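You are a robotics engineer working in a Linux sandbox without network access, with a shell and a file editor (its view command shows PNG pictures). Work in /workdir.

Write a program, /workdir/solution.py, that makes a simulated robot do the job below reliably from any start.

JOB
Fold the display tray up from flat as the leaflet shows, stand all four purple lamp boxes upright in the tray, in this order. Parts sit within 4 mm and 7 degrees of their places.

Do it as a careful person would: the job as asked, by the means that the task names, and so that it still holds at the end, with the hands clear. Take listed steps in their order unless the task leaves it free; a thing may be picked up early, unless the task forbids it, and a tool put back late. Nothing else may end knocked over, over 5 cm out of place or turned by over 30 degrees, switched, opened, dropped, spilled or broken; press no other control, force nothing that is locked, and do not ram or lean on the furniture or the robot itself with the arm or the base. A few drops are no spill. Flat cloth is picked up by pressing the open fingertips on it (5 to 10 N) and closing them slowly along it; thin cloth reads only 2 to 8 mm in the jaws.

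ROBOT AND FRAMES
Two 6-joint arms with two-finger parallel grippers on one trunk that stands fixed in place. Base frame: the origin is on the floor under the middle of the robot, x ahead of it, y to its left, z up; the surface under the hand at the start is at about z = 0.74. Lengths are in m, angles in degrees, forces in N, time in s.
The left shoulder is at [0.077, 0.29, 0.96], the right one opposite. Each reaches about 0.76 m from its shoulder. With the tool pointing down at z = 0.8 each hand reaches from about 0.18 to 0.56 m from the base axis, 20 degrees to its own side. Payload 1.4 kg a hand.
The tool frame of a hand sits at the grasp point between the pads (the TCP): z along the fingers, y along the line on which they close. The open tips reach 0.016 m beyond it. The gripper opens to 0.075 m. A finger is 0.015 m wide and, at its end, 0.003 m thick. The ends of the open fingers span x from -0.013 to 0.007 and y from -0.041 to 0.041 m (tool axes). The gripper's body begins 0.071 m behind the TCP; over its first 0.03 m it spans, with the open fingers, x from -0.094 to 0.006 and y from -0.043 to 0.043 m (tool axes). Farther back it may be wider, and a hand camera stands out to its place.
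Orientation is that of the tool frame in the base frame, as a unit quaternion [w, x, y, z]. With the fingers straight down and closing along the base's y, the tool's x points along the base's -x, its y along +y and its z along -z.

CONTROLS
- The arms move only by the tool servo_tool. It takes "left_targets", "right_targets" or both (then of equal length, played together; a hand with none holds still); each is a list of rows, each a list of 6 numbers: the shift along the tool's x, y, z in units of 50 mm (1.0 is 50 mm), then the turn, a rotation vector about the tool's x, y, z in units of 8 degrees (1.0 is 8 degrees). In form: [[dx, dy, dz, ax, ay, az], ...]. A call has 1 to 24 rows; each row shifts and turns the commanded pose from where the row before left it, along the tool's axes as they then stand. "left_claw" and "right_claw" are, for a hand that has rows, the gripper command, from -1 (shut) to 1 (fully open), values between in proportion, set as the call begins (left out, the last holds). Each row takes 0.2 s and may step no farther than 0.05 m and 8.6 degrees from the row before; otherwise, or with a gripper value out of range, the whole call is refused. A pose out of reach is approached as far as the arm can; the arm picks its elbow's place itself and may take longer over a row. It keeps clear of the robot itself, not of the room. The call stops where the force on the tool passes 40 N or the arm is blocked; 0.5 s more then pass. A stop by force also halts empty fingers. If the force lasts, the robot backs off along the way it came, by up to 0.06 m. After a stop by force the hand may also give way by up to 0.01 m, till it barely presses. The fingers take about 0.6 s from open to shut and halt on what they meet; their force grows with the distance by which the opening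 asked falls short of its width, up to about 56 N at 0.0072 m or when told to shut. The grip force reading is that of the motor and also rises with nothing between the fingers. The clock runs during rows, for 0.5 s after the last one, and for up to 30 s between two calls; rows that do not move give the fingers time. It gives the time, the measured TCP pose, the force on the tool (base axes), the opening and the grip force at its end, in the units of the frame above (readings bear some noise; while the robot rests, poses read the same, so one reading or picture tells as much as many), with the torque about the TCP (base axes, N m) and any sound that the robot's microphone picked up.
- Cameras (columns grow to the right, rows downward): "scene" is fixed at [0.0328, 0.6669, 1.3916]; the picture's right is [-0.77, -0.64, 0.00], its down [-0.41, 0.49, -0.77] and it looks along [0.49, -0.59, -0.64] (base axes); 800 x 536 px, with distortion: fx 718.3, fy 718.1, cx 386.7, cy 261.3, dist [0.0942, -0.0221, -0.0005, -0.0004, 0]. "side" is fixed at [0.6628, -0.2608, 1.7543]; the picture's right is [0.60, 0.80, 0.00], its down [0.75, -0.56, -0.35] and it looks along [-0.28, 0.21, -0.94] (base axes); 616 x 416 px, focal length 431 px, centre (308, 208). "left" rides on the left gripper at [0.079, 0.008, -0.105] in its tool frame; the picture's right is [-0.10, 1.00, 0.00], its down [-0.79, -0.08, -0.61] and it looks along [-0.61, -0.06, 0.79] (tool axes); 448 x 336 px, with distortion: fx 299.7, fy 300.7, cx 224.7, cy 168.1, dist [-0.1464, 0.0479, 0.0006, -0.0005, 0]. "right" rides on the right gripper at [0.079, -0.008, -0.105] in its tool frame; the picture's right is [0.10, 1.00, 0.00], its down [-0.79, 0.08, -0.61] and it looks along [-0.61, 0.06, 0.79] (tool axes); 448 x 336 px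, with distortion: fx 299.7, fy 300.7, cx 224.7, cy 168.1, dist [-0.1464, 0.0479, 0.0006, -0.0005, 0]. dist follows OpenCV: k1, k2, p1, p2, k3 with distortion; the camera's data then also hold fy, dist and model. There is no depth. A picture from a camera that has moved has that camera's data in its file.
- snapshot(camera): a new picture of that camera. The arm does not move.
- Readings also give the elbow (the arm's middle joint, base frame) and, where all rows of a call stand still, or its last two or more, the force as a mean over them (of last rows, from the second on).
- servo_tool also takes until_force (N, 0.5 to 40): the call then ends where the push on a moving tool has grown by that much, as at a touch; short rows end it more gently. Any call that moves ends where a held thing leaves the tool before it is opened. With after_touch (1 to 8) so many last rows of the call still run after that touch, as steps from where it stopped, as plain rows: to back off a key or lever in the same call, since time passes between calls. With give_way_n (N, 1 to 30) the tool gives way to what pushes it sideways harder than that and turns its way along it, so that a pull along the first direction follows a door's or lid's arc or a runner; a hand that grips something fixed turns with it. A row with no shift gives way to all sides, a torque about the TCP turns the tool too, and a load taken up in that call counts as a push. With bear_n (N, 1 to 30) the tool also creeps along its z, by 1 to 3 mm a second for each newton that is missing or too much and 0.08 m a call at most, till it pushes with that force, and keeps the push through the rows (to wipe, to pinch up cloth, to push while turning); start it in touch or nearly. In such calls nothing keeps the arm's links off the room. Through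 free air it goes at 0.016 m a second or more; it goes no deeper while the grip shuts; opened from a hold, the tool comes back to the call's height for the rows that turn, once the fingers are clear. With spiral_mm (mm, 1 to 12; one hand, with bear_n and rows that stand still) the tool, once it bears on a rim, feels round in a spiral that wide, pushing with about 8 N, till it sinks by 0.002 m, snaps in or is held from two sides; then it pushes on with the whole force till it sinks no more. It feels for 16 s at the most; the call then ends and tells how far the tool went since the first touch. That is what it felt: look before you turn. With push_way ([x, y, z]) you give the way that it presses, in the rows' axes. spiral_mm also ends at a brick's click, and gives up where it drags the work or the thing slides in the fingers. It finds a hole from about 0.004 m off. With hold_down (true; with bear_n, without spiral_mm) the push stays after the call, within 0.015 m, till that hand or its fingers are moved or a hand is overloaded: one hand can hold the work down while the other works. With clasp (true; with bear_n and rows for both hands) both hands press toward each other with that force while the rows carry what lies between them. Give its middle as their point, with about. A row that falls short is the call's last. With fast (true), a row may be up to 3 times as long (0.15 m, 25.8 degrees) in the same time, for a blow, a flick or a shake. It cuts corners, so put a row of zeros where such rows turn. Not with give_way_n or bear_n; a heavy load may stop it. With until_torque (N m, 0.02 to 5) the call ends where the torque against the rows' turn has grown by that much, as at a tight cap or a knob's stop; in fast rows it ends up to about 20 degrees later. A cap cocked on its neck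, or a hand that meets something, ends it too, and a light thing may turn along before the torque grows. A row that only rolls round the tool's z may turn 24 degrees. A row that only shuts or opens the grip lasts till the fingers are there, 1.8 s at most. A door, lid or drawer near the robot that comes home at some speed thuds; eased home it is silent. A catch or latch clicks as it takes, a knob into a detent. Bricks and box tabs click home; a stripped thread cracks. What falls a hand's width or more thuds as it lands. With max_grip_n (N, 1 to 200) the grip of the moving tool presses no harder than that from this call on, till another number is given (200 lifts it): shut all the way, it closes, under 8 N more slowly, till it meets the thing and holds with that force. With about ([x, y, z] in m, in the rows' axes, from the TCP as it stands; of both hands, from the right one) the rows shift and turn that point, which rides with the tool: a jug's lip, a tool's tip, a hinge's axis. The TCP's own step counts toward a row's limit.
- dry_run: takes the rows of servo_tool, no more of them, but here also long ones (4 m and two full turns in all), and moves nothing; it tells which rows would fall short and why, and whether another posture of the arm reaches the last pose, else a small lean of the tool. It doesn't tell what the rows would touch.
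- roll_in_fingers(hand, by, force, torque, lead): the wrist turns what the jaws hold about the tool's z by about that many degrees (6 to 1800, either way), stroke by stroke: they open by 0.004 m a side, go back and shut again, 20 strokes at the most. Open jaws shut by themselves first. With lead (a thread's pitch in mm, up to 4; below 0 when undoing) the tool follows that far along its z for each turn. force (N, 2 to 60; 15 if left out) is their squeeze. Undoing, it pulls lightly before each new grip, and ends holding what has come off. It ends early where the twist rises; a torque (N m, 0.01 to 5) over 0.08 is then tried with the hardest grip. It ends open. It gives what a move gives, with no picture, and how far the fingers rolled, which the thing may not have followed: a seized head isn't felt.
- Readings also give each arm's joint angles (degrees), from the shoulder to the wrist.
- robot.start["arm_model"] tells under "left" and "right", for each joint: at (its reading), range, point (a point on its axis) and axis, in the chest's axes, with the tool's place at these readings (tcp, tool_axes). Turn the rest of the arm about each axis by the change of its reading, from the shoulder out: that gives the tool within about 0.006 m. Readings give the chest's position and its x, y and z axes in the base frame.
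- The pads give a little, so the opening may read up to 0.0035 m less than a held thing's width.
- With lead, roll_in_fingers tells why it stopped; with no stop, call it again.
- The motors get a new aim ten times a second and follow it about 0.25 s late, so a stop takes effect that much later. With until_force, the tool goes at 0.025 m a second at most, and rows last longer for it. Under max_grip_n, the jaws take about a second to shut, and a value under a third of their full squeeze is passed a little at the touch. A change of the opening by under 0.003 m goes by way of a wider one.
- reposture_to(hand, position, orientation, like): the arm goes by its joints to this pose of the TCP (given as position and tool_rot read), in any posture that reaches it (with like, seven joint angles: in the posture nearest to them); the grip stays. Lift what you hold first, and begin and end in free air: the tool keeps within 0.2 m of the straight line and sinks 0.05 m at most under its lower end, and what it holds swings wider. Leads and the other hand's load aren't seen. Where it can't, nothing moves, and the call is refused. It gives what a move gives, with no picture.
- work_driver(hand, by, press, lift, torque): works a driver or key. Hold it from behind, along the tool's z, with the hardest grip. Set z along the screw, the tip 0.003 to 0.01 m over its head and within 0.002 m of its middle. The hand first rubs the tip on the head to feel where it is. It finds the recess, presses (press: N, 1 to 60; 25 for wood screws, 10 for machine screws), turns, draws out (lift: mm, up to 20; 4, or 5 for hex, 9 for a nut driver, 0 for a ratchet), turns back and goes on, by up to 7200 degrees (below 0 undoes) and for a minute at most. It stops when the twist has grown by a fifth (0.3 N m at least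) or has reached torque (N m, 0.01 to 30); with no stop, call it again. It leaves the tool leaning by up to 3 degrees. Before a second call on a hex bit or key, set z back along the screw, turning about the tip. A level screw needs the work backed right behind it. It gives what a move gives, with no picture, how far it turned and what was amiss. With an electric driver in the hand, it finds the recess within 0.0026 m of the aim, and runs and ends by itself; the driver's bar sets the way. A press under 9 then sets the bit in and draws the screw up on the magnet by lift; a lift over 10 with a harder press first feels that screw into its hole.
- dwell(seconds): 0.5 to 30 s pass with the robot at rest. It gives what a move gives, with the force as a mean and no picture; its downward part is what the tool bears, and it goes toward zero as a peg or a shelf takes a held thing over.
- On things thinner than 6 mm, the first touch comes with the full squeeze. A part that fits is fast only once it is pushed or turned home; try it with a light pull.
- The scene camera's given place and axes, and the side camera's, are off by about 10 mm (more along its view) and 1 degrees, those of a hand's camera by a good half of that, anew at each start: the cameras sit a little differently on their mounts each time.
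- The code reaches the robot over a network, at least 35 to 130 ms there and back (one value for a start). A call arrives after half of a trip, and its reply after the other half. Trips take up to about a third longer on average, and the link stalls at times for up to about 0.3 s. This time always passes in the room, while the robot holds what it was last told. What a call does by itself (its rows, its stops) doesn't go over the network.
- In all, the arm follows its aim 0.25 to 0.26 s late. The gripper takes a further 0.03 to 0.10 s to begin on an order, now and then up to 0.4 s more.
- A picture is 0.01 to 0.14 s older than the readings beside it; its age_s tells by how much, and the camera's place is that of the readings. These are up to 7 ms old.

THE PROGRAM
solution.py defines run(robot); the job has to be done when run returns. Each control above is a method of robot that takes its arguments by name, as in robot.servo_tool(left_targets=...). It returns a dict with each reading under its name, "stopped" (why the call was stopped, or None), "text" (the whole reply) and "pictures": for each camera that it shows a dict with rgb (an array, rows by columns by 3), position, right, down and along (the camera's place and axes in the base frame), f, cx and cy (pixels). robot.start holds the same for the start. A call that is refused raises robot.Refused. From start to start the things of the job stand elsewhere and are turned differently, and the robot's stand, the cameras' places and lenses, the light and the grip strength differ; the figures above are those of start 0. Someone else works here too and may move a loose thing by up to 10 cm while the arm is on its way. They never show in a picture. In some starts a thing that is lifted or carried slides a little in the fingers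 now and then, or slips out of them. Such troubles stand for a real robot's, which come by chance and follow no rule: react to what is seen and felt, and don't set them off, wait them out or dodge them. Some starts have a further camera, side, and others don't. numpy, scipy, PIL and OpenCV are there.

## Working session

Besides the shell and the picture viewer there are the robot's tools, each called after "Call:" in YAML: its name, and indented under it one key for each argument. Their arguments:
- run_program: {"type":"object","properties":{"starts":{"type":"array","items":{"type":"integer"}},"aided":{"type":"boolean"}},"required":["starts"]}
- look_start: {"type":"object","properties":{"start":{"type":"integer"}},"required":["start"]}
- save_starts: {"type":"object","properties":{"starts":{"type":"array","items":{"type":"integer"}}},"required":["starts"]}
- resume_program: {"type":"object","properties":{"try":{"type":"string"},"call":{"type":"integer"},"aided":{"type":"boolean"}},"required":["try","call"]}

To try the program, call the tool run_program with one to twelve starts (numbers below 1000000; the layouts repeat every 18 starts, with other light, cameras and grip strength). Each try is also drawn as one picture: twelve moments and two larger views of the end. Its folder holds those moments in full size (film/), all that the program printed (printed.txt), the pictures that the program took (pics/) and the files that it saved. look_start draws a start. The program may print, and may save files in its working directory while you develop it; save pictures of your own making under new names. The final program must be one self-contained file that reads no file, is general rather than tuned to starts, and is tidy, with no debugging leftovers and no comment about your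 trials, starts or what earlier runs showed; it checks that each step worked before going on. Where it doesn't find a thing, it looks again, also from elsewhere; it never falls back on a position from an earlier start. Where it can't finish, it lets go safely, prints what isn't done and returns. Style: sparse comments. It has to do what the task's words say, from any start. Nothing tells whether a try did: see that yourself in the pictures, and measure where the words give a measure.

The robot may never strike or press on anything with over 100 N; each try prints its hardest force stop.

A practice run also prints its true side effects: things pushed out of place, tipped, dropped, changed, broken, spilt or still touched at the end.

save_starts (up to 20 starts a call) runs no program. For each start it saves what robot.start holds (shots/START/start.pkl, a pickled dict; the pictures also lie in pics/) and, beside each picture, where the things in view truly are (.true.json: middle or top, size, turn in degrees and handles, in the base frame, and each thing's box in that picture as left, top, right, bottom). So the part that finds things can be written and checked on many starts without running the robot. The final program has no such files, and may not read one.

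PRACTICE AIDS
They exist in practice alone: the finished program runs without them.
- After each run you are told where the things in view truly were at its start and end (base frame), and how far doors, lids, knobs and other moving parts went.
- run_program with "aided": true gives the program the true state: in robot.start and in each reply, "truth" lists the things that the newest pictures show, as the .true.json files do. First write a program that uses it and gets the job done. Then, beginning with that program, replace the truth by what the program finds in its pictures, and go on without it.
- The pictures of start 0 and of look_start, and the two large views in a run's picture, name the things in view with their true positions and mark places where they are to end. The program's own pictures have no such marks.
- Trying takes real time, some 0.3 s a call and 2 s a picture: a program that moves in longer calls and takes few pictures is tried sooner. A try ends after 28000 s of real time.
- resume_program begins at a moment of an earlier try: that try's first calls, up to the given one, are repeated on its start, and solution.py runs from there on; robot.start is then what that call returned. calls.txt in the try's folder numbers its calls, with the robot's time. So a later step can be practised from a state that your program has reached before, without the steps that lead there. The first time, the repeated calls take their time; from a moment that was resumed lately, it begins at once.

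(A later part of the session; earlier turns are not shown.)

View /workdir/runs/069_start123/film.png

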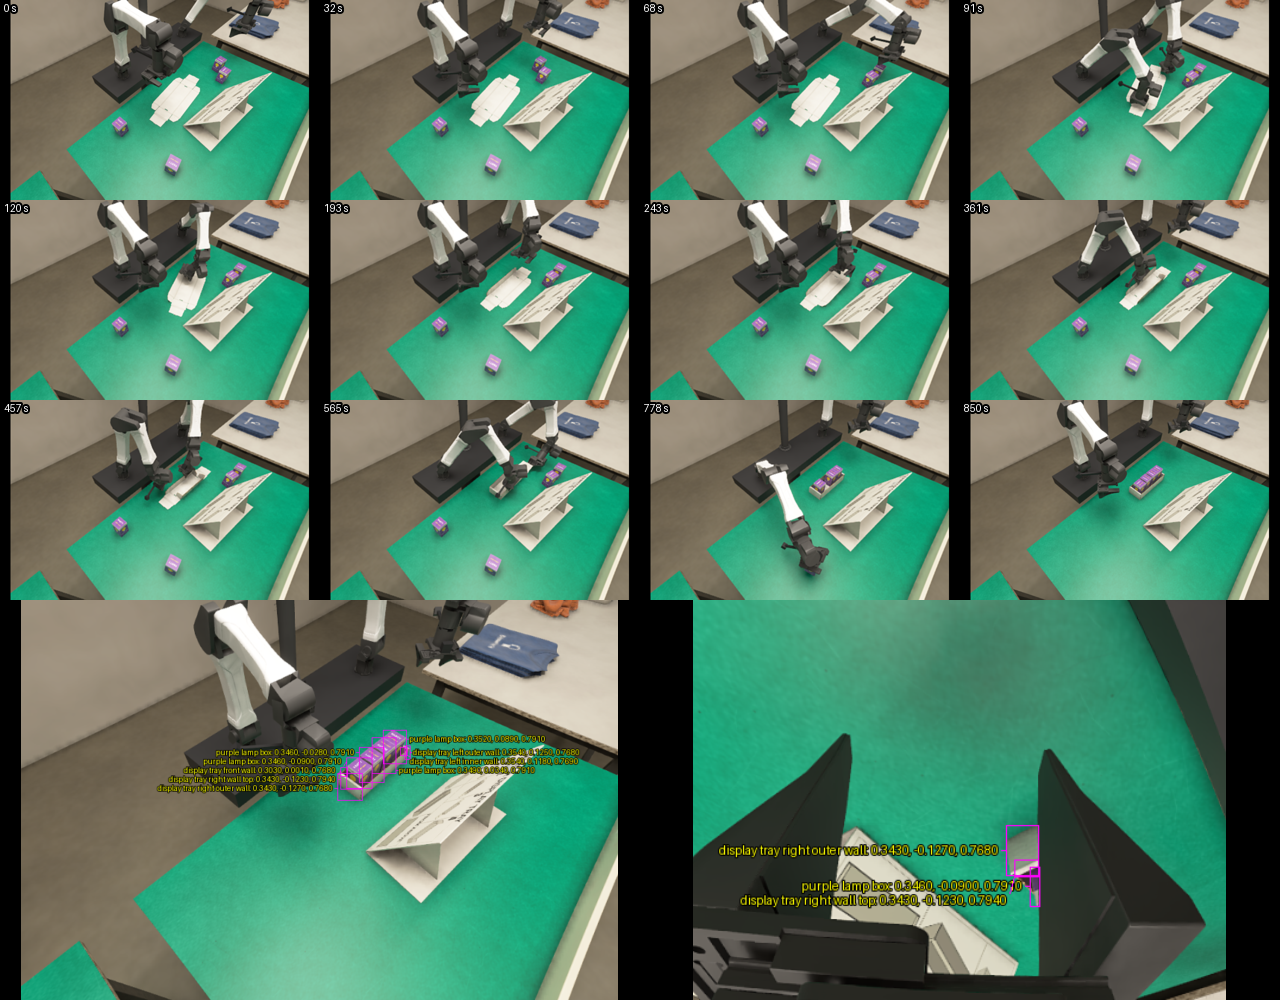

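Call:
run_program:
  starts: [125,126,127,128,129,130]

```text
start 125: the program ran to its end; ended at 901 s after 495 calls; force stops 1, the hardest at 40 N; side effects: none; picture: runs/070_start125/film.png
truly, at the start (base frame, m): display tray middle [0.376, -0.001, 0.741], turned -93.0 degrees; purple lamp box middle [0.528, 0.413, 0.788], turned 162.0 degrees; purple lamp box middle [0.399, 0.424, 0.788], turned 149.0 degrees; purple lamp box middle [0.563, -0.213, 0.788], turned -125.0 degrees; purple lamp box middle [0.601, -0.044, 0.788], turned 166.0 degrees; display tray left front ear middle [0.313, 0.145, 0.741], turned to 0.0 degrees (shut 90.0, open 0.0); display tray left wall top middle [0.386, 0.181, 0.741], turned to -0.0 degrees (shut 90.0, open 0.0); display tray left outer wall middle [0.385, 0.152, 0.741], turned to 0.0 degrees (shut 90.0, open 0.0); display tray left inner wall middle [0.388, 0.21, 0.741], turned to -0.0 degrees (shut 90.0, open 0.0); display tray front wall middle [0.303, 0.003, 0.741], turned to -0.0 degrees (shut 90.0, open 0.0); display tray left back ear middle [0.455, 0.138, 0.741], turned to 0.0 degrees (shut 90.0, open 0.0); display tray right inner wall middle [0.365, -0.212, 0.741], turned to -0.0 degrees (shut 90.0, open 0.0); display tray right wall top middle [0.366, -0.183, 0.741], turned to -0.0 degrees (shut 90.0, open 0.0); display tray back wall middle [0.449, -0.005, 0.741], turned to -0.0 degrees (shut 90.0, open 0.0); display tray right outer wall middle [0.368, -0.153, 0.741], turned to 0.0 degrees (shut 90.0, open 0.0); display tray right back ear middle [0.44, -0.147, 0.741], turned to 0.0 degrees (shut 90.0, open 0.0)
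truly, at the end (base frame, m): display tray middle [0.36, 0.0, 0.741], turned -85.0 degrees; purple lamp box middle [0.351, 0.089, 0.791], turned 95.0 degrees; purple lamp box middle [0.357, 0.032, 0.791], turned 94.0 degrees; purple lamp box middle [0.365, -0.034, 0.791], turned 5.0 degrees; purple lamp box middle [0.367, -0.089, 0.791], turned -175.0 degrees; display tray left wall top middle [0.349, 0.123, 0.795], turned to 89.7 degrees (shut 90.0, open 0.0); display tray right wall top middle [0.37, -0.122, 0.794], turned to 90.5 degrees (shut 90.0, open 0.0); display tray right front ear middle [0.345, -0.124, 0.766], turned to 89.8 degrees (shut 90.0, open 0.0); display tray left outer wall middle [0.349, 0.126, 0.768], turned to 89.5 degrees (shut 90.0, open 0.0); display tray left front ear middle [0.323, 0.12, 0.766], turned to 90.0 degrees (shut 90.0, open 0.0); display tray right outer wall middle [0.371, -0.125, 0.768], turned to 89.5 degrees (shut 90.0, open 0.0); display tray left inner wall middle [0.35, 0.119, 0.769], turned to 89.5 degrees (shut 90.0, open 0.0); display tray right inner wall middle [0.37, -0.118, 0.769], turned to 88.7 degrees (shut 90.0, open 0.0); display tray left back ear middle [0.375, 0.125, 0.766], turned to 89.4 degrees (shut 90.0, open 0.0); display tray right back ear middle [0.396, -0.119, 0.766], turned to 89.8 degrees (shut 90.0, open 0.0); display tray front wall middle [0.314, -0.004, 0.768], turned to 91.4 degrees (shut 90.0, open 0.0)
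truly, parts that move: display tray left front ear turns from 90 (shut) to 0 (open) degrees: 0 at the start, -17.2 to 166.5 on the way, 90 at the end; display tray left wall top turns from 90 (shut) to 0 (open) degrees: -0 at the start, -0 to 98.5 on the way, 89.7 at the end; display tray left outer wall turns from 90 (shut) to 0 (open) degrees: 0 at the start, 0 to 90.6 on the way, 89.5 at the end; display tray left inner wall turns from 90 (shut) to 0 (open) degrees: -0 at the start, -0.1 to 112.2 on the way, 89.5 at the end; display tray front wall turns from 90 (shut) to 0 (open) degrees: -0 at the start, -0 to 144.2 on the way, 91.4 at the end; display tray left back ear turns from 90 (shut) to 0 (open) degrees: 0 at the start, -0.3 to 146.2 on the way, 89.4 at the end; display tray right inner wall turns from 90 (shut) to 0 (open) degrees: -0 at the start, -0.1 to 112 on the way, 88.7 at the end; display tray right wall top turns from 90 (shut) to 0 (open) degrees: -0 at the start, -0 to 98.5 on the way, 90.5 at the end

start 126: the program ran to its end; ended at 849 s after 469 calls; force stops 0; side effects: none; picture: runs/070_start126/film.png
truly, at the start (base frame, m): display tray middle [0.508, -0.009, 0.741], turned -76.0 degrees; purple lamp box middle [0.39, 0.394, 0.788], turned 158.0 degrees; purple lamp box middle [0.54, 0.366, 0.788], turned -86.0 degrees; purple lamp box middle [0.357, -0.145, 0.788], turned -62.0 degrees; purple lamp box middle [0.511, -0.41, 0.788], turned -73.0 degrees; display tray left front ear middle [0.403, 0.111, 0.741], turned to 0.0 degrees (shut 90.0, open 0.0); display tray left inner wall middle [0.455, 0.196, 0.741], turned to -0.0 degrees (shut 90.0, open 0.0); display tray left wall top middle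 [0.462, 0.168, 0.741], turned to -0.0 degrees (shut 90.0, open 0.0); display tray left outer wall middle [0.47, 0.139, 0.741], turned to 0.0 degrees (shut 90.0, open 0.0); display tray front wall middle [0.437, -0.027, 0.741], turned to -0.0 degrees (shut 90.0, open 0.0); display tray right front ear middle [0.474, -0.165, 0.741], turned to 0.0 degrees (shut 90.0, open 0.0); display tray left back ear middle [0.542, 0.146, 0.741], turned to 0.0 degrees (shut 90.0, open 0.0); display tray right outer wall middle [0.545, -0.157, 0.741], turned to 0.0 degrees (shut 90.0, open 0.0); display tray right wall top middle [0.553, -0.186, 0.741], turned to -0.0 degrees (shut 90.0, open 0.0); display tray right inner wall middle [0.56, -0.214, 0.741], turned to -0.0 degrees (shut 90.0, open 0.0); display tray back wall middle [0.578, 0.009, 0.741], turned to -0.0 degrees (shut 90.0, open 0.0)
truly, at the end (base frame, m): display tray middle [0.39, 0.007, 0.741], turned -84.0 degrees; purple lamp box middle [0.384, 0.042, 0.791], turned 97.0 degrees; purple lamp box middle [0.379, 0.096, 0.791], turned -83.0 degrees; purple lamp box middle [0.401, -0.081, 0.791], turned 7.0 degrees; purple lamp box middle [0.393, -0.023, 0.791], turned -83.0 degrees; display tray right wall top middle [0.404, -0.114, 0.795], turned to 89.4 degrees (shut 90.0, open 0.0); display tray left wall top middle [0.376, 0.129, 0.794], turned to 90.8 degrees (shut 90.0, open 0.0); display tray right front ear middle [0.378, -0.117, 0.766], turned to 90.0 degrees (shut 90.0, open 0.0); display tray left front ear middle [0.351, 0.126, 0.766], turned to 89.9 degrees (shut 90.0, open 0.0); display tray right outer wall middle [0.404, -0.118, 0.768], turned to 89.5 degrees (shut 90.0, open 0.0); display tray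 left outer wall middle [0.376, 0.133, 0.768], turned to 89.5 degrees (shut 90.0, open 0.0); display tray right inner wall middle [0.404, -0.111, 0.769], turned to 89.8 degrees (shut 90.0, open 0.0); display tray left inner wall middle [0.377, 0.126, 0.769], turned to 88.5 degrees (shut 90.0, open 0.0); display tray left back ear middle [0.402, 0.132, 0.766], turned to 89.4 degrees (shut 90.0, open 0.0); display tray right back ear middle [0.43, -0.111, 0.766], turned to 90.0 degrees (shut 90.0, open 0.0); display tray front wall middle [0.345, 0.002, 0.768], turned to 91.4 degrees (shut 90.0, open 0.0)
truly, parts that move: display tray left front ear turns from 90 (shut) to 0 (open) degrees: 0 at the start, -17.1 to 159.4 on the way, 89.9 at the end; display tray left inner wall turns from 90 (shut) to 0 (open) degrees: -0 at the start, -0.1 to 110.9 on the way, 88.5 at the end; display tray left wall top turns from 90 (shut) to 0 (open) degrees: -0 at the start, -0.1 to 98.1 on the way, 90.8 at the end; display tray left outer wall turns from 90 (shut) to 0 (open) degrees: 0 at the start, 0 to 90.6 on the way, 89.5 at the end; display tray front wall turns from 90 (shut) to 0 (open) degrees: -0 at the start, -0 to 144.1 on the way, 91.4 at the end; display tray right front ear turns from 90 (shut) to 0 (open) degrees: 0 at the start, -17.1 to 167.7 on the way, 90 at the end; display tray left back ear turns from 90 (shut) to 0 (open) degrees: 0 at the start, -0.6 to 138.5 on the way, 89.4 at the end; display tray right outer wall turns from 90 (shut) to 0 (open) degrees: 0 at the start, 0 to 90.9 on the way, 89.5 at the end

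start 127: the program ran to its end; ended at 876 s after 516 calls; force stops 1, the hardest at 40 N; side effects: none; picture: runs/070_start127/film.png
truly, at the start (base frame, m): display tray middle [0.39, -0.09, 0.741], turned -101.0 degrees; purple lamp box middle [0.215, 0.101, 0.788], turned 90.0 degrees; purple lamp box middle [0.215, 0.018, 0.788], turned -77.0 degrees; purple lamp box middle [0.477, -0.409, 0.788], turned -13.0 degrees; purple lamp box middle [0.383, -0.457, 0.788], turned 89.0 degrees; display tray front wall middle [0.318, -0.077, 0.741], turned to -0.0 degrees (shut 90.0, open 0.0); display tray left front ear middle [0.346, 0.063, 0.741], turned to 0.0 degrees (shut 90.0, open 0.0); display tray right front ear middle [0.294, -0.217, 0.741], turned to 0.0 degrees (shut 90.0, open 0.0); display tray right wall top middle [0.357, -0.27, 0.741], turned to -0.0 degrees (shut 90.0, open 0.0); display tray right inner wall middle [0.351, -0.298, 0.741], turned to -0.0 degrees (shut 90.0, open 0.0); display tray right outer wall middle [0.362, -0.24, 0.741], turned to 0.0 degrees (shut 90.0, open 0.0); display tray left outer wall middle [0.418, 0.06, 0.741], turned to 0.0 degrees (shut 90.0, open 0.0); display tray right back ear middle [0.434, -0.243, 0.741], turned to 0.0 degrees (shut 90.0, open 0.0); display tray left wall top middle [0.423, 0.089, 0.741], turned to -0.0 degrees (shut 90.0, open 0.0); display tray left inner wall middle [0.429, 0.117, 0.741], turned to -0.0 degrees (shut 90.0, open 0.0); display tray back wall middle [0.462, -0.104, 0.741], turned to -0.0 degrees (shut 90.0, open 0.0)
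truly, at the end (base frame, m): display tray middle [0.371, 0.003, 0.741], turned -86.0 degrees; purple lamp box middle [0.365, 0.091, 0.791], turned 94.0 degrees; purple lamp box middle [0.372, 0.025, 0.791], turned -86.0 degrees; purple lamp box middle [0.379, -0.086, 0.791], turned 94.0 degrees; purple lamp box middle [0.375, -0.032, 0.791], turned 94.0 degrees; display tray right wall top middle [0.379, -0.119, 0.795], turned to 89.9 degrees (shut 90.0, open 0.0); display tray left wall top middle [0.363, 0.125, 0.794], turned to 93.5 degrees (shut 90.0, open 0.0); display tray right front ear middle [0.353, -0.121, 0.766], turned to 89.9 degrees (shut 90.0, open 0.0); display tray right outer wall middle [0.379, -0.123, 0.768], turned to 89.5 degrees (shut 90.0, open 0.0); display tray left front ear middle [0.337, 0.123, 0.766], turned to 90.0 degrees (shut 90.0, open 0.0); display tray left outer wall middle [0.363, 0.129, 0.768], turned to 89.5 degrees (shut 90.0, open 0.0); display tray right inner wall middle [0.379, -0.116, 0.769], turned to 89.3 degrees (shut 90.0, open 0.0); display tray left inner wall middle [0.363, 0.122, 0.768], turned to 85.7 degrees (shut 90.0, open 0.0); display tray left back ear middle [0.389, 0.127, 0.766], turned to 90.0 degrees (shut 90.0, open 0.0); display tray right back ear middle [0.405, -0.117, 0.766], turned to 89.9 degrees (shut 90.0, open 0.0); display tray front wall middle [0.325, 0.0, 0.768], turned to 91.4 degrees (shut 90.0, open 0.0)
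truly, parts that move: display tray front wall turns from 90 (shut) to 0 (open) degrees: -0 at the start, -0 to 143.5 on the way, 91.4 at the end; display tray left front ear turns from 90 (shut) to 0 (open) degrees: 0 at the start, -14.6 to 168.7 on the way, 90 at the end; display tray right front ear turns from 90 (shut) to 0 (open) degrees: 0 at the start, -14.6 to 166.1 on the way, 89.9 at the end; display tray right wall top turns from 90 (shut) to 0 (open) degrees: -0 at the start, -0 to 97.9 on the way, 89.9 at the end; display tray right inner wall turns from 90 (shut) to 0 (open) degrees: -0 at the start, -0 to 111.4 on the way, 89.3 at the end; display tray right outer wall turns from 90 (shut) to 0 (open) degrees: 0 at the start, -0.1 to 90.8 on the way, 89.5 at the end; display tray left outer wall turns from 90 (shut) to 0 (open) degrees: 0 at the start, 0 to 90.8 on the way, 89.5 at the end; display tray right back ear turns from 90 (shut) to 0 (open) degrees: 0 at the start, -2 to 161.5 on the way, 89.9 at the end

start 128: the program ran to its end; ended at 869 s after 494 calls; force stops 0; side effects: none; picture: runs/070_start128/film.png
truly, at the start (base frame, m): display tray middle [0.488, -0.172, 0.741], turned 128.0 degrees; purple lamp box middle [0.476, 0.083, 0.788], turned -166.0 degrees; purple lamp box middle [0.622, 0.052, 0.788], turned 146.0 degrees; purple lamp box middle [0.521, -0.464, 0.788], turned 158.0 degrees; purple lamp box middle [0.426, -0.365, 0.788], turned 27.0 degrees; display tray back wall middle [0.43, -0.216, 0.741], turned to -0.0 degrees (shut 90.0, open 0.0); display tray left back ear middle [0.518, -0.328, 0.741], turned to 0.0 degrees (shut 90.0, open 0.0); display tray right back ear middle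 [0.344, -0.103, 0.741], turned to 0.0 degrees (shut 90.0, open 0.0); display tray left outer wall middle [0.581, -0.293, 0.741], turned to 0.0 degrees (shut 90.0, open 0.0); display tray left wall top middle [0.599, -0.316, 0.741], turned to -0.0 degrees (shut 90.0, open 0.0); display tray front wall middle [0.546, -0.127, 0.741], turned to -0.0 degrees (shut 90.0, open 0.0); display tray left inner wall middle [0.616, -0.339, 0.741], turned to -0.0 degrees (shut 90.0, open 0.0); display tray right outer wall middle [0.395, -0.051, 0.741], turned to 0.0 degrees (shut 90.0, open 0.0); display tray left front ear middle [0.631, -0.241, 0.741], turned to 0.0 degrees (shut 90.0, open 0.0); display tray right wall top middle [0.376, -0.027, 0.741], turned to -0.0 degrees (shut 90.0, open 0.0); display tray right front ear middle [0.457, -0.015, 0.741], turned to 0.0 degrees (shut 90.0, open 0.0)
truly, at the end (base frame, m): display tray middle [0.387, -0.005, 0.741], turned 89.0 degrees; purple lamp box middle [0.387, 0.03, 0.791], turned 89.0 degrees; purple lamp box middle [0.386, 0.084, 0.791], turned 179.0 degrees; purple lamp box middle [0.387, -0.035, 0.791], turned 180.0 degrees; purple lamp box middle [0.387, -0.094, 0.791], turned 90.0 degrees; display tray left wall top middle [0.385, -0.128, 0.794], turned to 90.6 degrees (shut 90.0, open 0.0); display tray left back ear middle [0.359, -0.127, 0.766], turned to 89.6 degrees (shut 90.0, open 0.0); display tray right wall top middle [0.388, 0.117, 0.794], turned to 90.5 degrees (shut 90.0, open 0.0); display tray left outer wall middle [0.385, -0.131, 0.768], turned to 89.5 degrees (shut 90.0, open 0.0); display tray left inner wall middle [0.385, -0.124, 0.769], turned to 88.6 degrees (shut 90.0, open 0.0); display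 tray right back ear middle [0.362, 0.118, 0.766], turned to 89.4 degrees (shut 90.0, open 0.0); display tray right outer wall middle [0.388, 0.121, 0.768], turned to 89.5 degrees (shut 90.0, open 0.0); display tray left front ear middle [0.411, -0.128, 0.766], turned to 89.6 degrees (shut 90.0, open 0.0); display tray right inner wall middle [0.388, 0.114, 0.769], turned to 88.7 degrees (shut 90.0, open 0.0); display tray right front ear middle [0.414, 0.117, 0.766], turned to 89.4 degrees (shut 90.0, open 0.0); display tray back wall middle [0.341, -0.005, 0.768], turned to 91.4 degrees (shut 90.0, open 0.0)
truly, parts that move: display tray back wall turns from 90 (shut) to 0 (open) degrees: -0 at the start, -0 to 144.6 on the way, 91.4 at the end; display tray left back ear turns from 90 (shut) to 0 (open) degrees: 0 at the start, -18.3 to 158.8 on the way, 89.6 at the end; display tray right back ear turns from 90 (shut) to 0 (open) degrees: 0 at the start, -18.3 to 168.7 on the way, 89.4 at the end; display tray left outer wall turns from 90 (shut) to 0 (open) degrees: 0 at the start, 0 to 90.7 on the way, 89.5 at the end; display tray left wall top turns from 90 (shut) to 0 (open) degrees: -0 at the start, -0 to 98.1 on the way, 90.6 at the end; display tray front wall turns from 90 (shut) to 0 (open) degrees: -0 at the start, -0 to 133.4 on the way, 91.4 at the end; display tray left inner wall turns from 90 (shut) to 0 (open) degrees: -0 at the start, -0 to 101.4 on the way, 88.6 at the end; display tray right outer wall turns from 90 (shut) to 0 (open) degrees: 0 at the start, 0 to 90.9 on the way, 89.5 at the end

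start 129: the program ran to its end; ended at 883 s after 490 calls; force stops 1, the hardest at 40 N; side effects: none; picture: runs/070_start129/film.png
truly, at the start (base frame, m): display tray middle [0.527, 0.013, 0.741], turned -91.0 degrees; purple lamp box middle [0.359, -0.014, 0.788], turned 91.0 degrees; purple lamp box middle [0.393, 0.18, 0.788], turned -11.0 degrees; purple lamp box middle [0.411, -0.383, 0.788], turned -106.0 degrees; purple lamp box middle [0.388, -0.235, 0.788], turned -24.0 degrees; display tray left front ear middle [0.459, 0.157, 0.741], turned to 0.0 degrees (shut 90.0, open 0.0); display tray front wall middle [0.454, 0.015, 0.741], turned to -0.0 degrees (shut 90.0, open 0.0); display tray left outer wall middle [0.53, 0.166, 0.741], turned to 0.0 degrees (shut 90.0, open 0.0); display tray right front ear middle [0.452, -0.127, 0.741], turned to 0.0 degrees (shut 90.0, open 0.0); display tray left wall top middle [0.531, 0.196, 0.741], turned to -0.0 degrees (shut 90.0, open 0.0); display tray left inner wall middle [0.532, 0.225, 0.741], turned to -0.0 degrees (shut 90.0, open 0.0); display tray right wall top middle [0.523, -0.169, 0.741], turned to -0.0 degrees (shut 90.0, open 0.0); display tray right inner wall middle [0.522, -0.198, 0.741], turned to -0.0 degrees (shut 90.0, open 0.0); display tray right outer wall middle [0.523, -0.139, 0.741], turned to 0.0 degrees (shut 90.0, open 0.0); display tray left back ear middle [0.602, 0.154, 0.741], turned to 0.0 degrees (shut 90.0, open 0.0); display tray back wall middle [0.6, 0.012, 0.741], turned to -0.0 degrees (shut 90.0, open 0.0)
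truly, at the end (base frame, m): display tray middle [0.419, -0.016, 0.741], turned -93.0 degrees; purple lamp box middle [0.421, 0.012, 0.791], turned 87.0 degrees; purple lamp box middle [0.425, 0.07, 0.791], turned -93.0 degrees; purple lamp box middle [0.416, -0.05, 0.791], turned -93.0 degrees; purple lamp box middle [0.417, -0.105, 0.791], turned 88.0 degrees; display tray right wall top middle [0.414, -0.138, 0.795], turned to 90.0 degrees (shut 90.0, open 0.0); display tray right front ear middle [0.388, -0.137, 0.766], turned to 90.0 degrees (shut 90.0, open 0.0); display tray right outer wall middle [0.413, -0.141, 0.768], turned to 89.5 degrees (shut 90.0, open 0.0); display tray right inner wall middle [0.414, -0.134, 0.769], turned to 89.2 degrees (shut 90.0, open 0.0); display tray left wall top middle [0.425, 0.107, 0.794], turned to 90.7 degrees (shut 90.0, open 0.0); display tray right back ear middle [0.44, -0.139, 0.766], turned to 90.0 degrees (shut 90.0, open 0.0); display tray left front ear middle [0.399, 0.108, 0.766], turned to 89.8 degrees (shut 90.0, open 0.0); display tray left outer wall middle [0.425, 0.11, 0.768], turned to 89.5 degrees (shut 90.0, open 0.0); display tray left inner wall middle [0.425, 0.103, 0.769], turned to 88.5 degrees (shut 90.0, open 0.0); display tray left back ear middle [0.451, 0.106, 0.766], turned to 89.8 degrees (shut 90.0, open 0.0); display tray front wall middle [0.374, -0.013, 0.768], turned to 91.4 degrees (shut 90.0, open 0.0)
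truly, parts that move: display tray left front ear turns from 90 (shut) to 0 (open) degrees: 0 at the start, -14.6 to 163.5 on the way, 89.8 at the end; display tray front wall turns from 90 (shut) to 0 (open) degrees: -0 at the start, -0 to 143.5 on the way, 91.4 at the end; display tray left outer wall turns from 90 (shut) to 0 (open) degrees: 0 at the start, -0.1 to 90.8 on the way, 89.5 at the end; display tray right front ear turns from 90 (shut) to 0 (open) degrees: 0 at the start, -14.6 to 168.5 on the way, 90 at the end; display tray left wall top turns from 90 (shut) to 0 (open) degrees: -0 at the start, -0 to 97.9 on the way, 90.7 at the end; display tray left inner wall turns from 90 (shut) to 0 (open) degrees: -0 at the start, -0.1 to 111.1 on the way, 88.5 at the end; display tray right wall top turns from 90 (shut) to 0 (open) degrees: -0 at the start, -0.1 to 97.6 on the way, 90 at the end; display tray right inner wall turns from 90 (shut) to 0 (open) degrees: -0 at the start, -0 to 110.9 on the way, 89.2 at the end

start 130: the program ran to its end; ended at 806 s after 456 calls; force stops 0; side effects: none; picture: runs/070_start130/film.png
truly, at the start (base frame, m): display tray middle [0.45, -0.003, 0.741], turned -73.0 degrees; purple lamp box middle [0.437, 0.366, 0.788], turned -159.0 degrees; purple lamp box middle [0.635, 0.286, 0.788], turned -118.0 degrees; purple lamp box middle [0.603, -0.319, 0.788], turned 151.0 degrees; purple lamp box middle [0.347, -0.261, 0.788], turned -51.0 degrees; display tray right front ear middle [0.424, -0.16, 0.741], turned to 0.0 degrees (shut 90.0, open 0.0); display tray right outer wall middle [0.495, -0.149, 0.741], turned to 0.0 degrees (shut 90.0, open 0.0); display tray right wall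 top middle [0.504, -0.177, 0.741], turned to -0.0 degrees (shut 90.0, open 0.0); display tray front wall middle [0.38, -0.024, 0.741], turned to -0.0 degrees (shut 90.0, open 0.0); display tray right inner wall middle [0.512, -0.205, 0.741], turned to -0.0 degrees (shut 90.0, open 0.0); display tray right back ear middle [0.56, -0.118, 0.741], turned to 0.0 degrees (shut 90.0, open 0.0); display tray back wall middle [0.52, 0.019, 0.741], turned to -0.0 degrees (shut 90.0, open 0.0); display tray left front ear middle [0.34, 0.112, 0.741], turned to 0.0 degrees (shut 90.0, open 0.0); display tray left outer wall middle [0.406, 0.143, 0.741], turned to 0.0 degrees (shut 90.0, open 0.0); display tray left inner wall middle [0.388, 0.199, 0.741], turned to -0.0 degrees (shut 90.0, open 0.0); display tray left wall top middle [0.397, 0.172, 0.741], turned to -0.0 degrees (shut 90.0, open 0.0)
truly, at the end (base frame, m): display tray middle [0.399, -0.008, 0.741], turned -91.0 degrees; purple lamp box middle [0.4, 0.027, 0.791], turned 90.0 degrees; purple lamp box middle [0.4, 0.081, 0.791], turned 180.0 degrees; purple lamp box middle [0.399, -0.097, 0.791], turned -91.0 degrees; purple lamp box middle [0.399, -0.037, 0.791], turned 0.0 degrees; display tray right wall top middle [0.397, -0.131, 0.795], turned to 90.4 degrees (shut 90.0, open 0.0); display tray right front ear middle [0.371, -0.13, 0.766], turned to 89.6 degrees (shut 90.0, open 0.0); display tray right outer wall middle [0.397, -0.134, 0.768], turned to 89.5 degrees (shut 90.0, open 0.0); display tray left wall top middle [0.4, 0.115, 0.795], turned to 89.7 degrees (shut 90.0, open 0.0); display tray right inner wall middle [0.397, -0.127, 0.769], turned to 88.9 degrees (shut 90.0, open 0.0); display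 tray left front ear middle [0.374, 0.115, 0.766], turned to 90.1 degrees (shut 90.0, open 0.0); display tray left outer wall middle [0.4, 0.118, 0.768], turned to 89.5 degrees (shut 90.0, open 0.0); display tray right back ear middle [0.423, -0.131, 0.766], turned to 89.6 degrees (shut 90.0, open 0.0); display tray left inner wall middle [0.4, 0.111, 0.769], turned to 89.5 degrees (shut 90.0, open 0.0); display tray left back ear middle [0.426, 0.114, 0.766], turned to 90.1 degrees (shut 90.0, open 0.0); display tray front wall middle [0.353, -0.007, 0.768], turned to 91.4 degrees (shut 90.0, open 0.0)
truly, parts that move: display tray right front ear turns from 90 (shut) to 0 (open) degrees: 0 at the start, -13.1 to 167.7 on the way, 89.6 at the end; display tray right outer wall turns from 90 (shut) to 0 (open) degrees: 0 at the start, 0 to 90.8 on the way, 89.5 at the end; display tray right wall top turns from 90 (shut) to 0 (open) degrees: -0 at the start, -0 to 97.5 on the way, 90.4 at the end; display tray front wall turns from 90 (shut) to 0 (open) degrees: -0 at the start, -0 to 142.8 on the way, 91.4 at the end; display tray right inner wall turns from 90 (shut) to 0 (open) degrees: -0 at the start, -0 to 112.1 on the way, 88.9 at the end; display tray right back ear turns from 90 (shut) to 0 (open) degrees: 0 at the start, 0 to 161.1 on the way, 89.6 at the end; display tray back wall turns from 90 (shut) to 0 (open) degrees: -0 at the start, -0 to 132.9 on the way, 91.4 at the end; display tray left front ear turns from 90 (shut) to 0 (open) degrees: 0 at the start, -13.1 to 168.3 on the way, 90.1 at the end
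```

```bash
cd /workdir; for d in runs/070_start*; do echo "$d printed: [$(cat $d/printed.txt)] same: $(cmp -s $d/solution.py solution.py && echo yes || echo no)"; done; for s in 125 127 129; do echo "== $s"; awk '{print $4}' runs/070_start$s/calls.txt | sort | uniq -c | tr '\n' ' '; grep -in "stop\|reposture" runs/070_start$s/calls.txt | head; done
python3 - <<'EOF'
import glob
from PIL import Image, ImageDraw
ds = sorted(glob.glob('/workdir/runs/069_start*') + glob.glob('/workdir/runs/070_start*'))
W = Image.new('RGB', (6 * 260, 3 * 220))
for i, d in enumerate(ds):
    im = Image.open(sorted(glob.glob(d + '/film/*.png'))[-1]).convert('RGB'); w, h = im.size
    c = im.crop((int(w * .42), int(h * .2), int(w * .78), int(h * .62))).resize((260, 220), Image.LANCZOS)
    ImageDraw.Draw(c).text((4, 4), d[-3:], fill='yellow'); W.paste(c, (i % 6 * 260, i // 6 * 220))
W.save('/workdir/tmp/ends_069_070.png')
EOF
```

```text
runs/070_start125 printed: [] same: yes
runs/070_start126 printed: [] same: yes
runs/070_start127 printed: [] same: yes
runs/070_start128 printed: [] same: yes
runs/070_start129 printed: [] same: yes
runs/070_start130 printed: [] same: yes
== 125
      9 dwell       4 reposture_to     375 servo_tool     107 snapshot 2:2 4.0 s reposture_to
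3:3 4.9 s reposture_to
105:105 181.7 s reposture_to
182:182 343.7 s reposture_to
== 127
     17 dry_run       8 dwell       8 reposture_to     385 servo_tool      98 snapshot 2:2 3.6 s reposture_to
3:3 4.4 s reposture_to
132:132 191.6 s reposture_to
233:233 382.6 s reposture_to
331:331 596.1 s reposture_to
336:336 604.4 s reposture_to
368:368 649.9 s reposture_to
373:373 658.5 s reposture_to
== 129
      9 dwell       4 reposture_to     383 servo_tool      94 snapshot 2:2 3.1 s reposture_to
3:3 3.9 s reposture_to
171:171 304.8 s reposture_to
209:209 385.5 s reposture_to
```

View /workdir/tmp/ends_069_070.png

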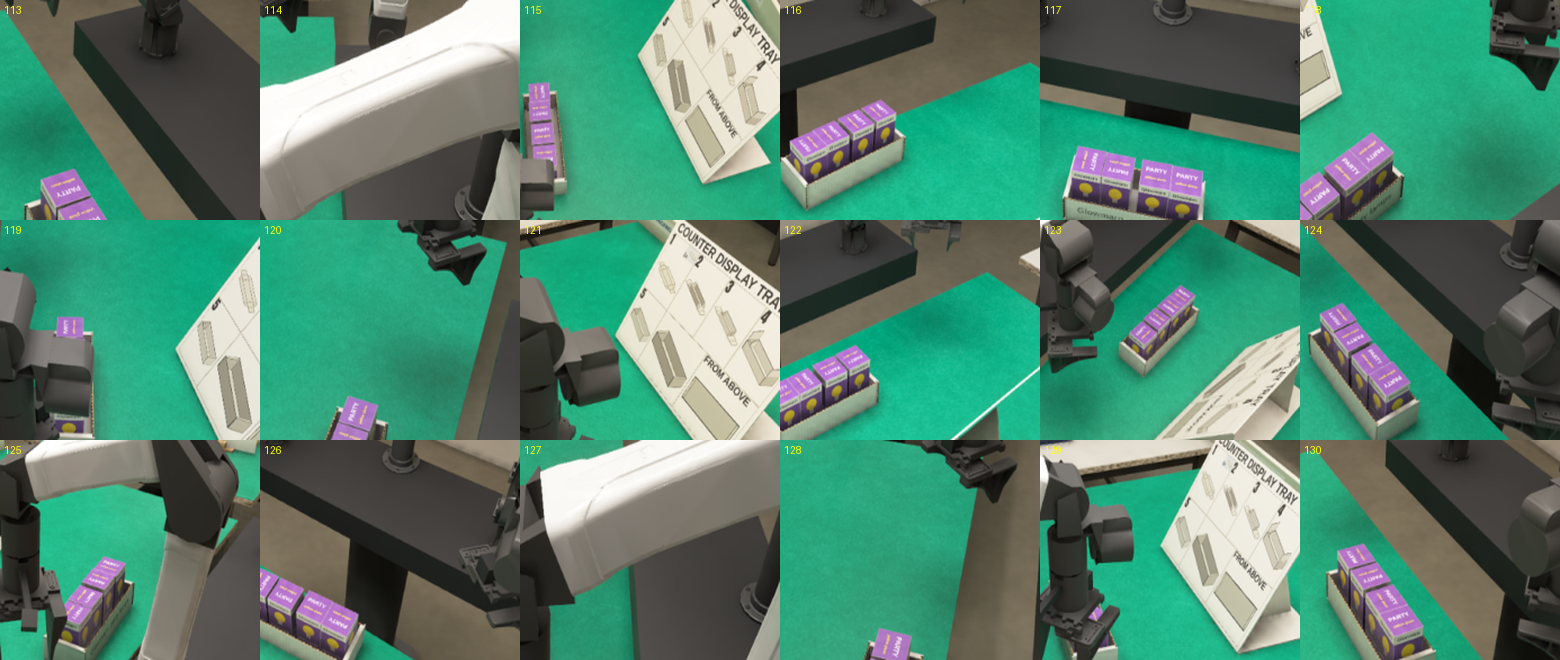

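```bash
cd /workdir; python3 - <<'EOF'
import glob
from PIL import Image, ImageDraw
ds = sorted(glob.glob('/workdir/runs/069_start*') + glob.glob('/workdir/runs/070_start*'))
W = Image.new('RGB', (6 * 280, 3 * 210))
for i, d in enumerate(ds):
    f = sorted(p for p in glob.glob(d + '/pics/*.*g') if 'left' in p or 'right' in p)[-1]
    c = Image.open(f).convert('RGB').resize((280, 210), Image.LANCZOS)
    ImageDraw.Draw(c).text((4, 4), d[-3:] + ' ' + f.split('/')[-1], fill='yellow'); W.paste(c, (i % 6 * 280, i // 6 * 210))
W.save('/workdir/tmp/ends_hand.png')
EOF
```

```text
(no output)
```

View /workdir/tmp/ends_hand.png

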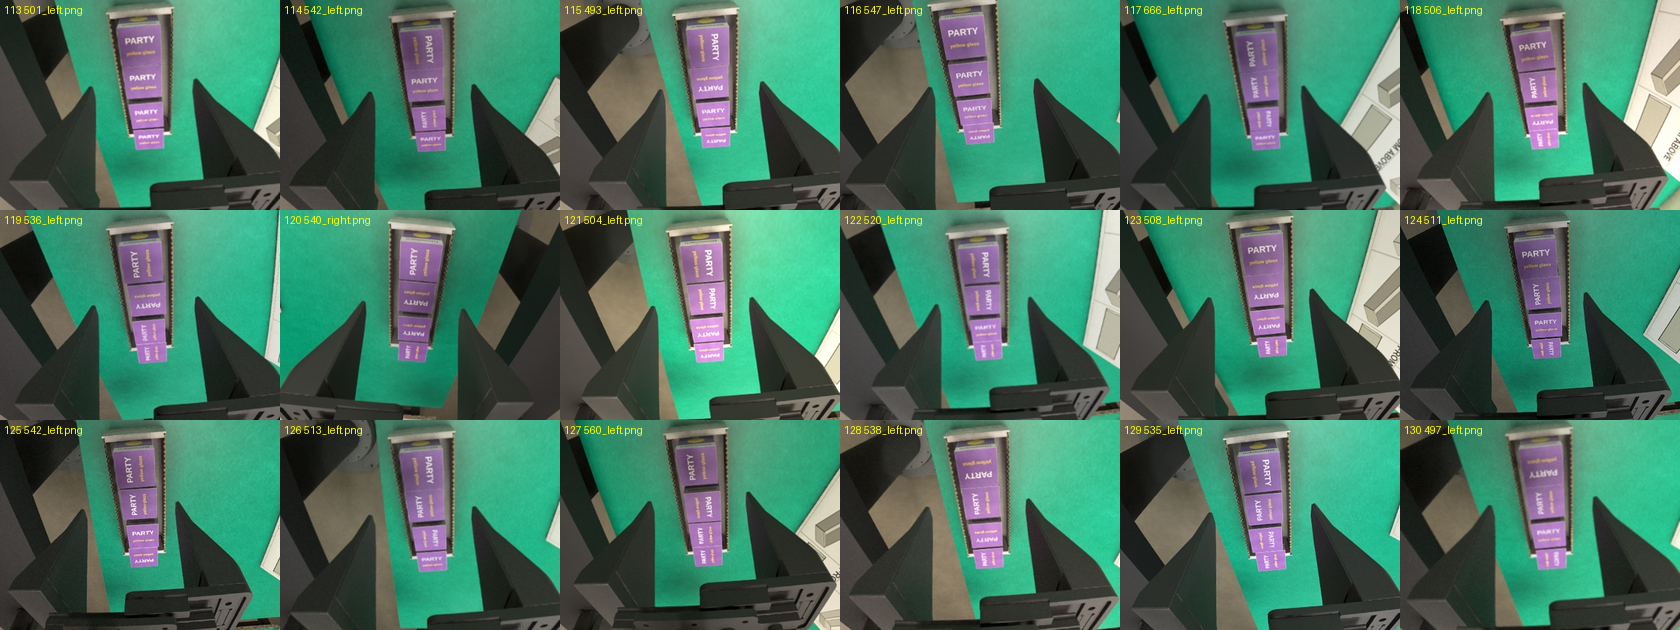

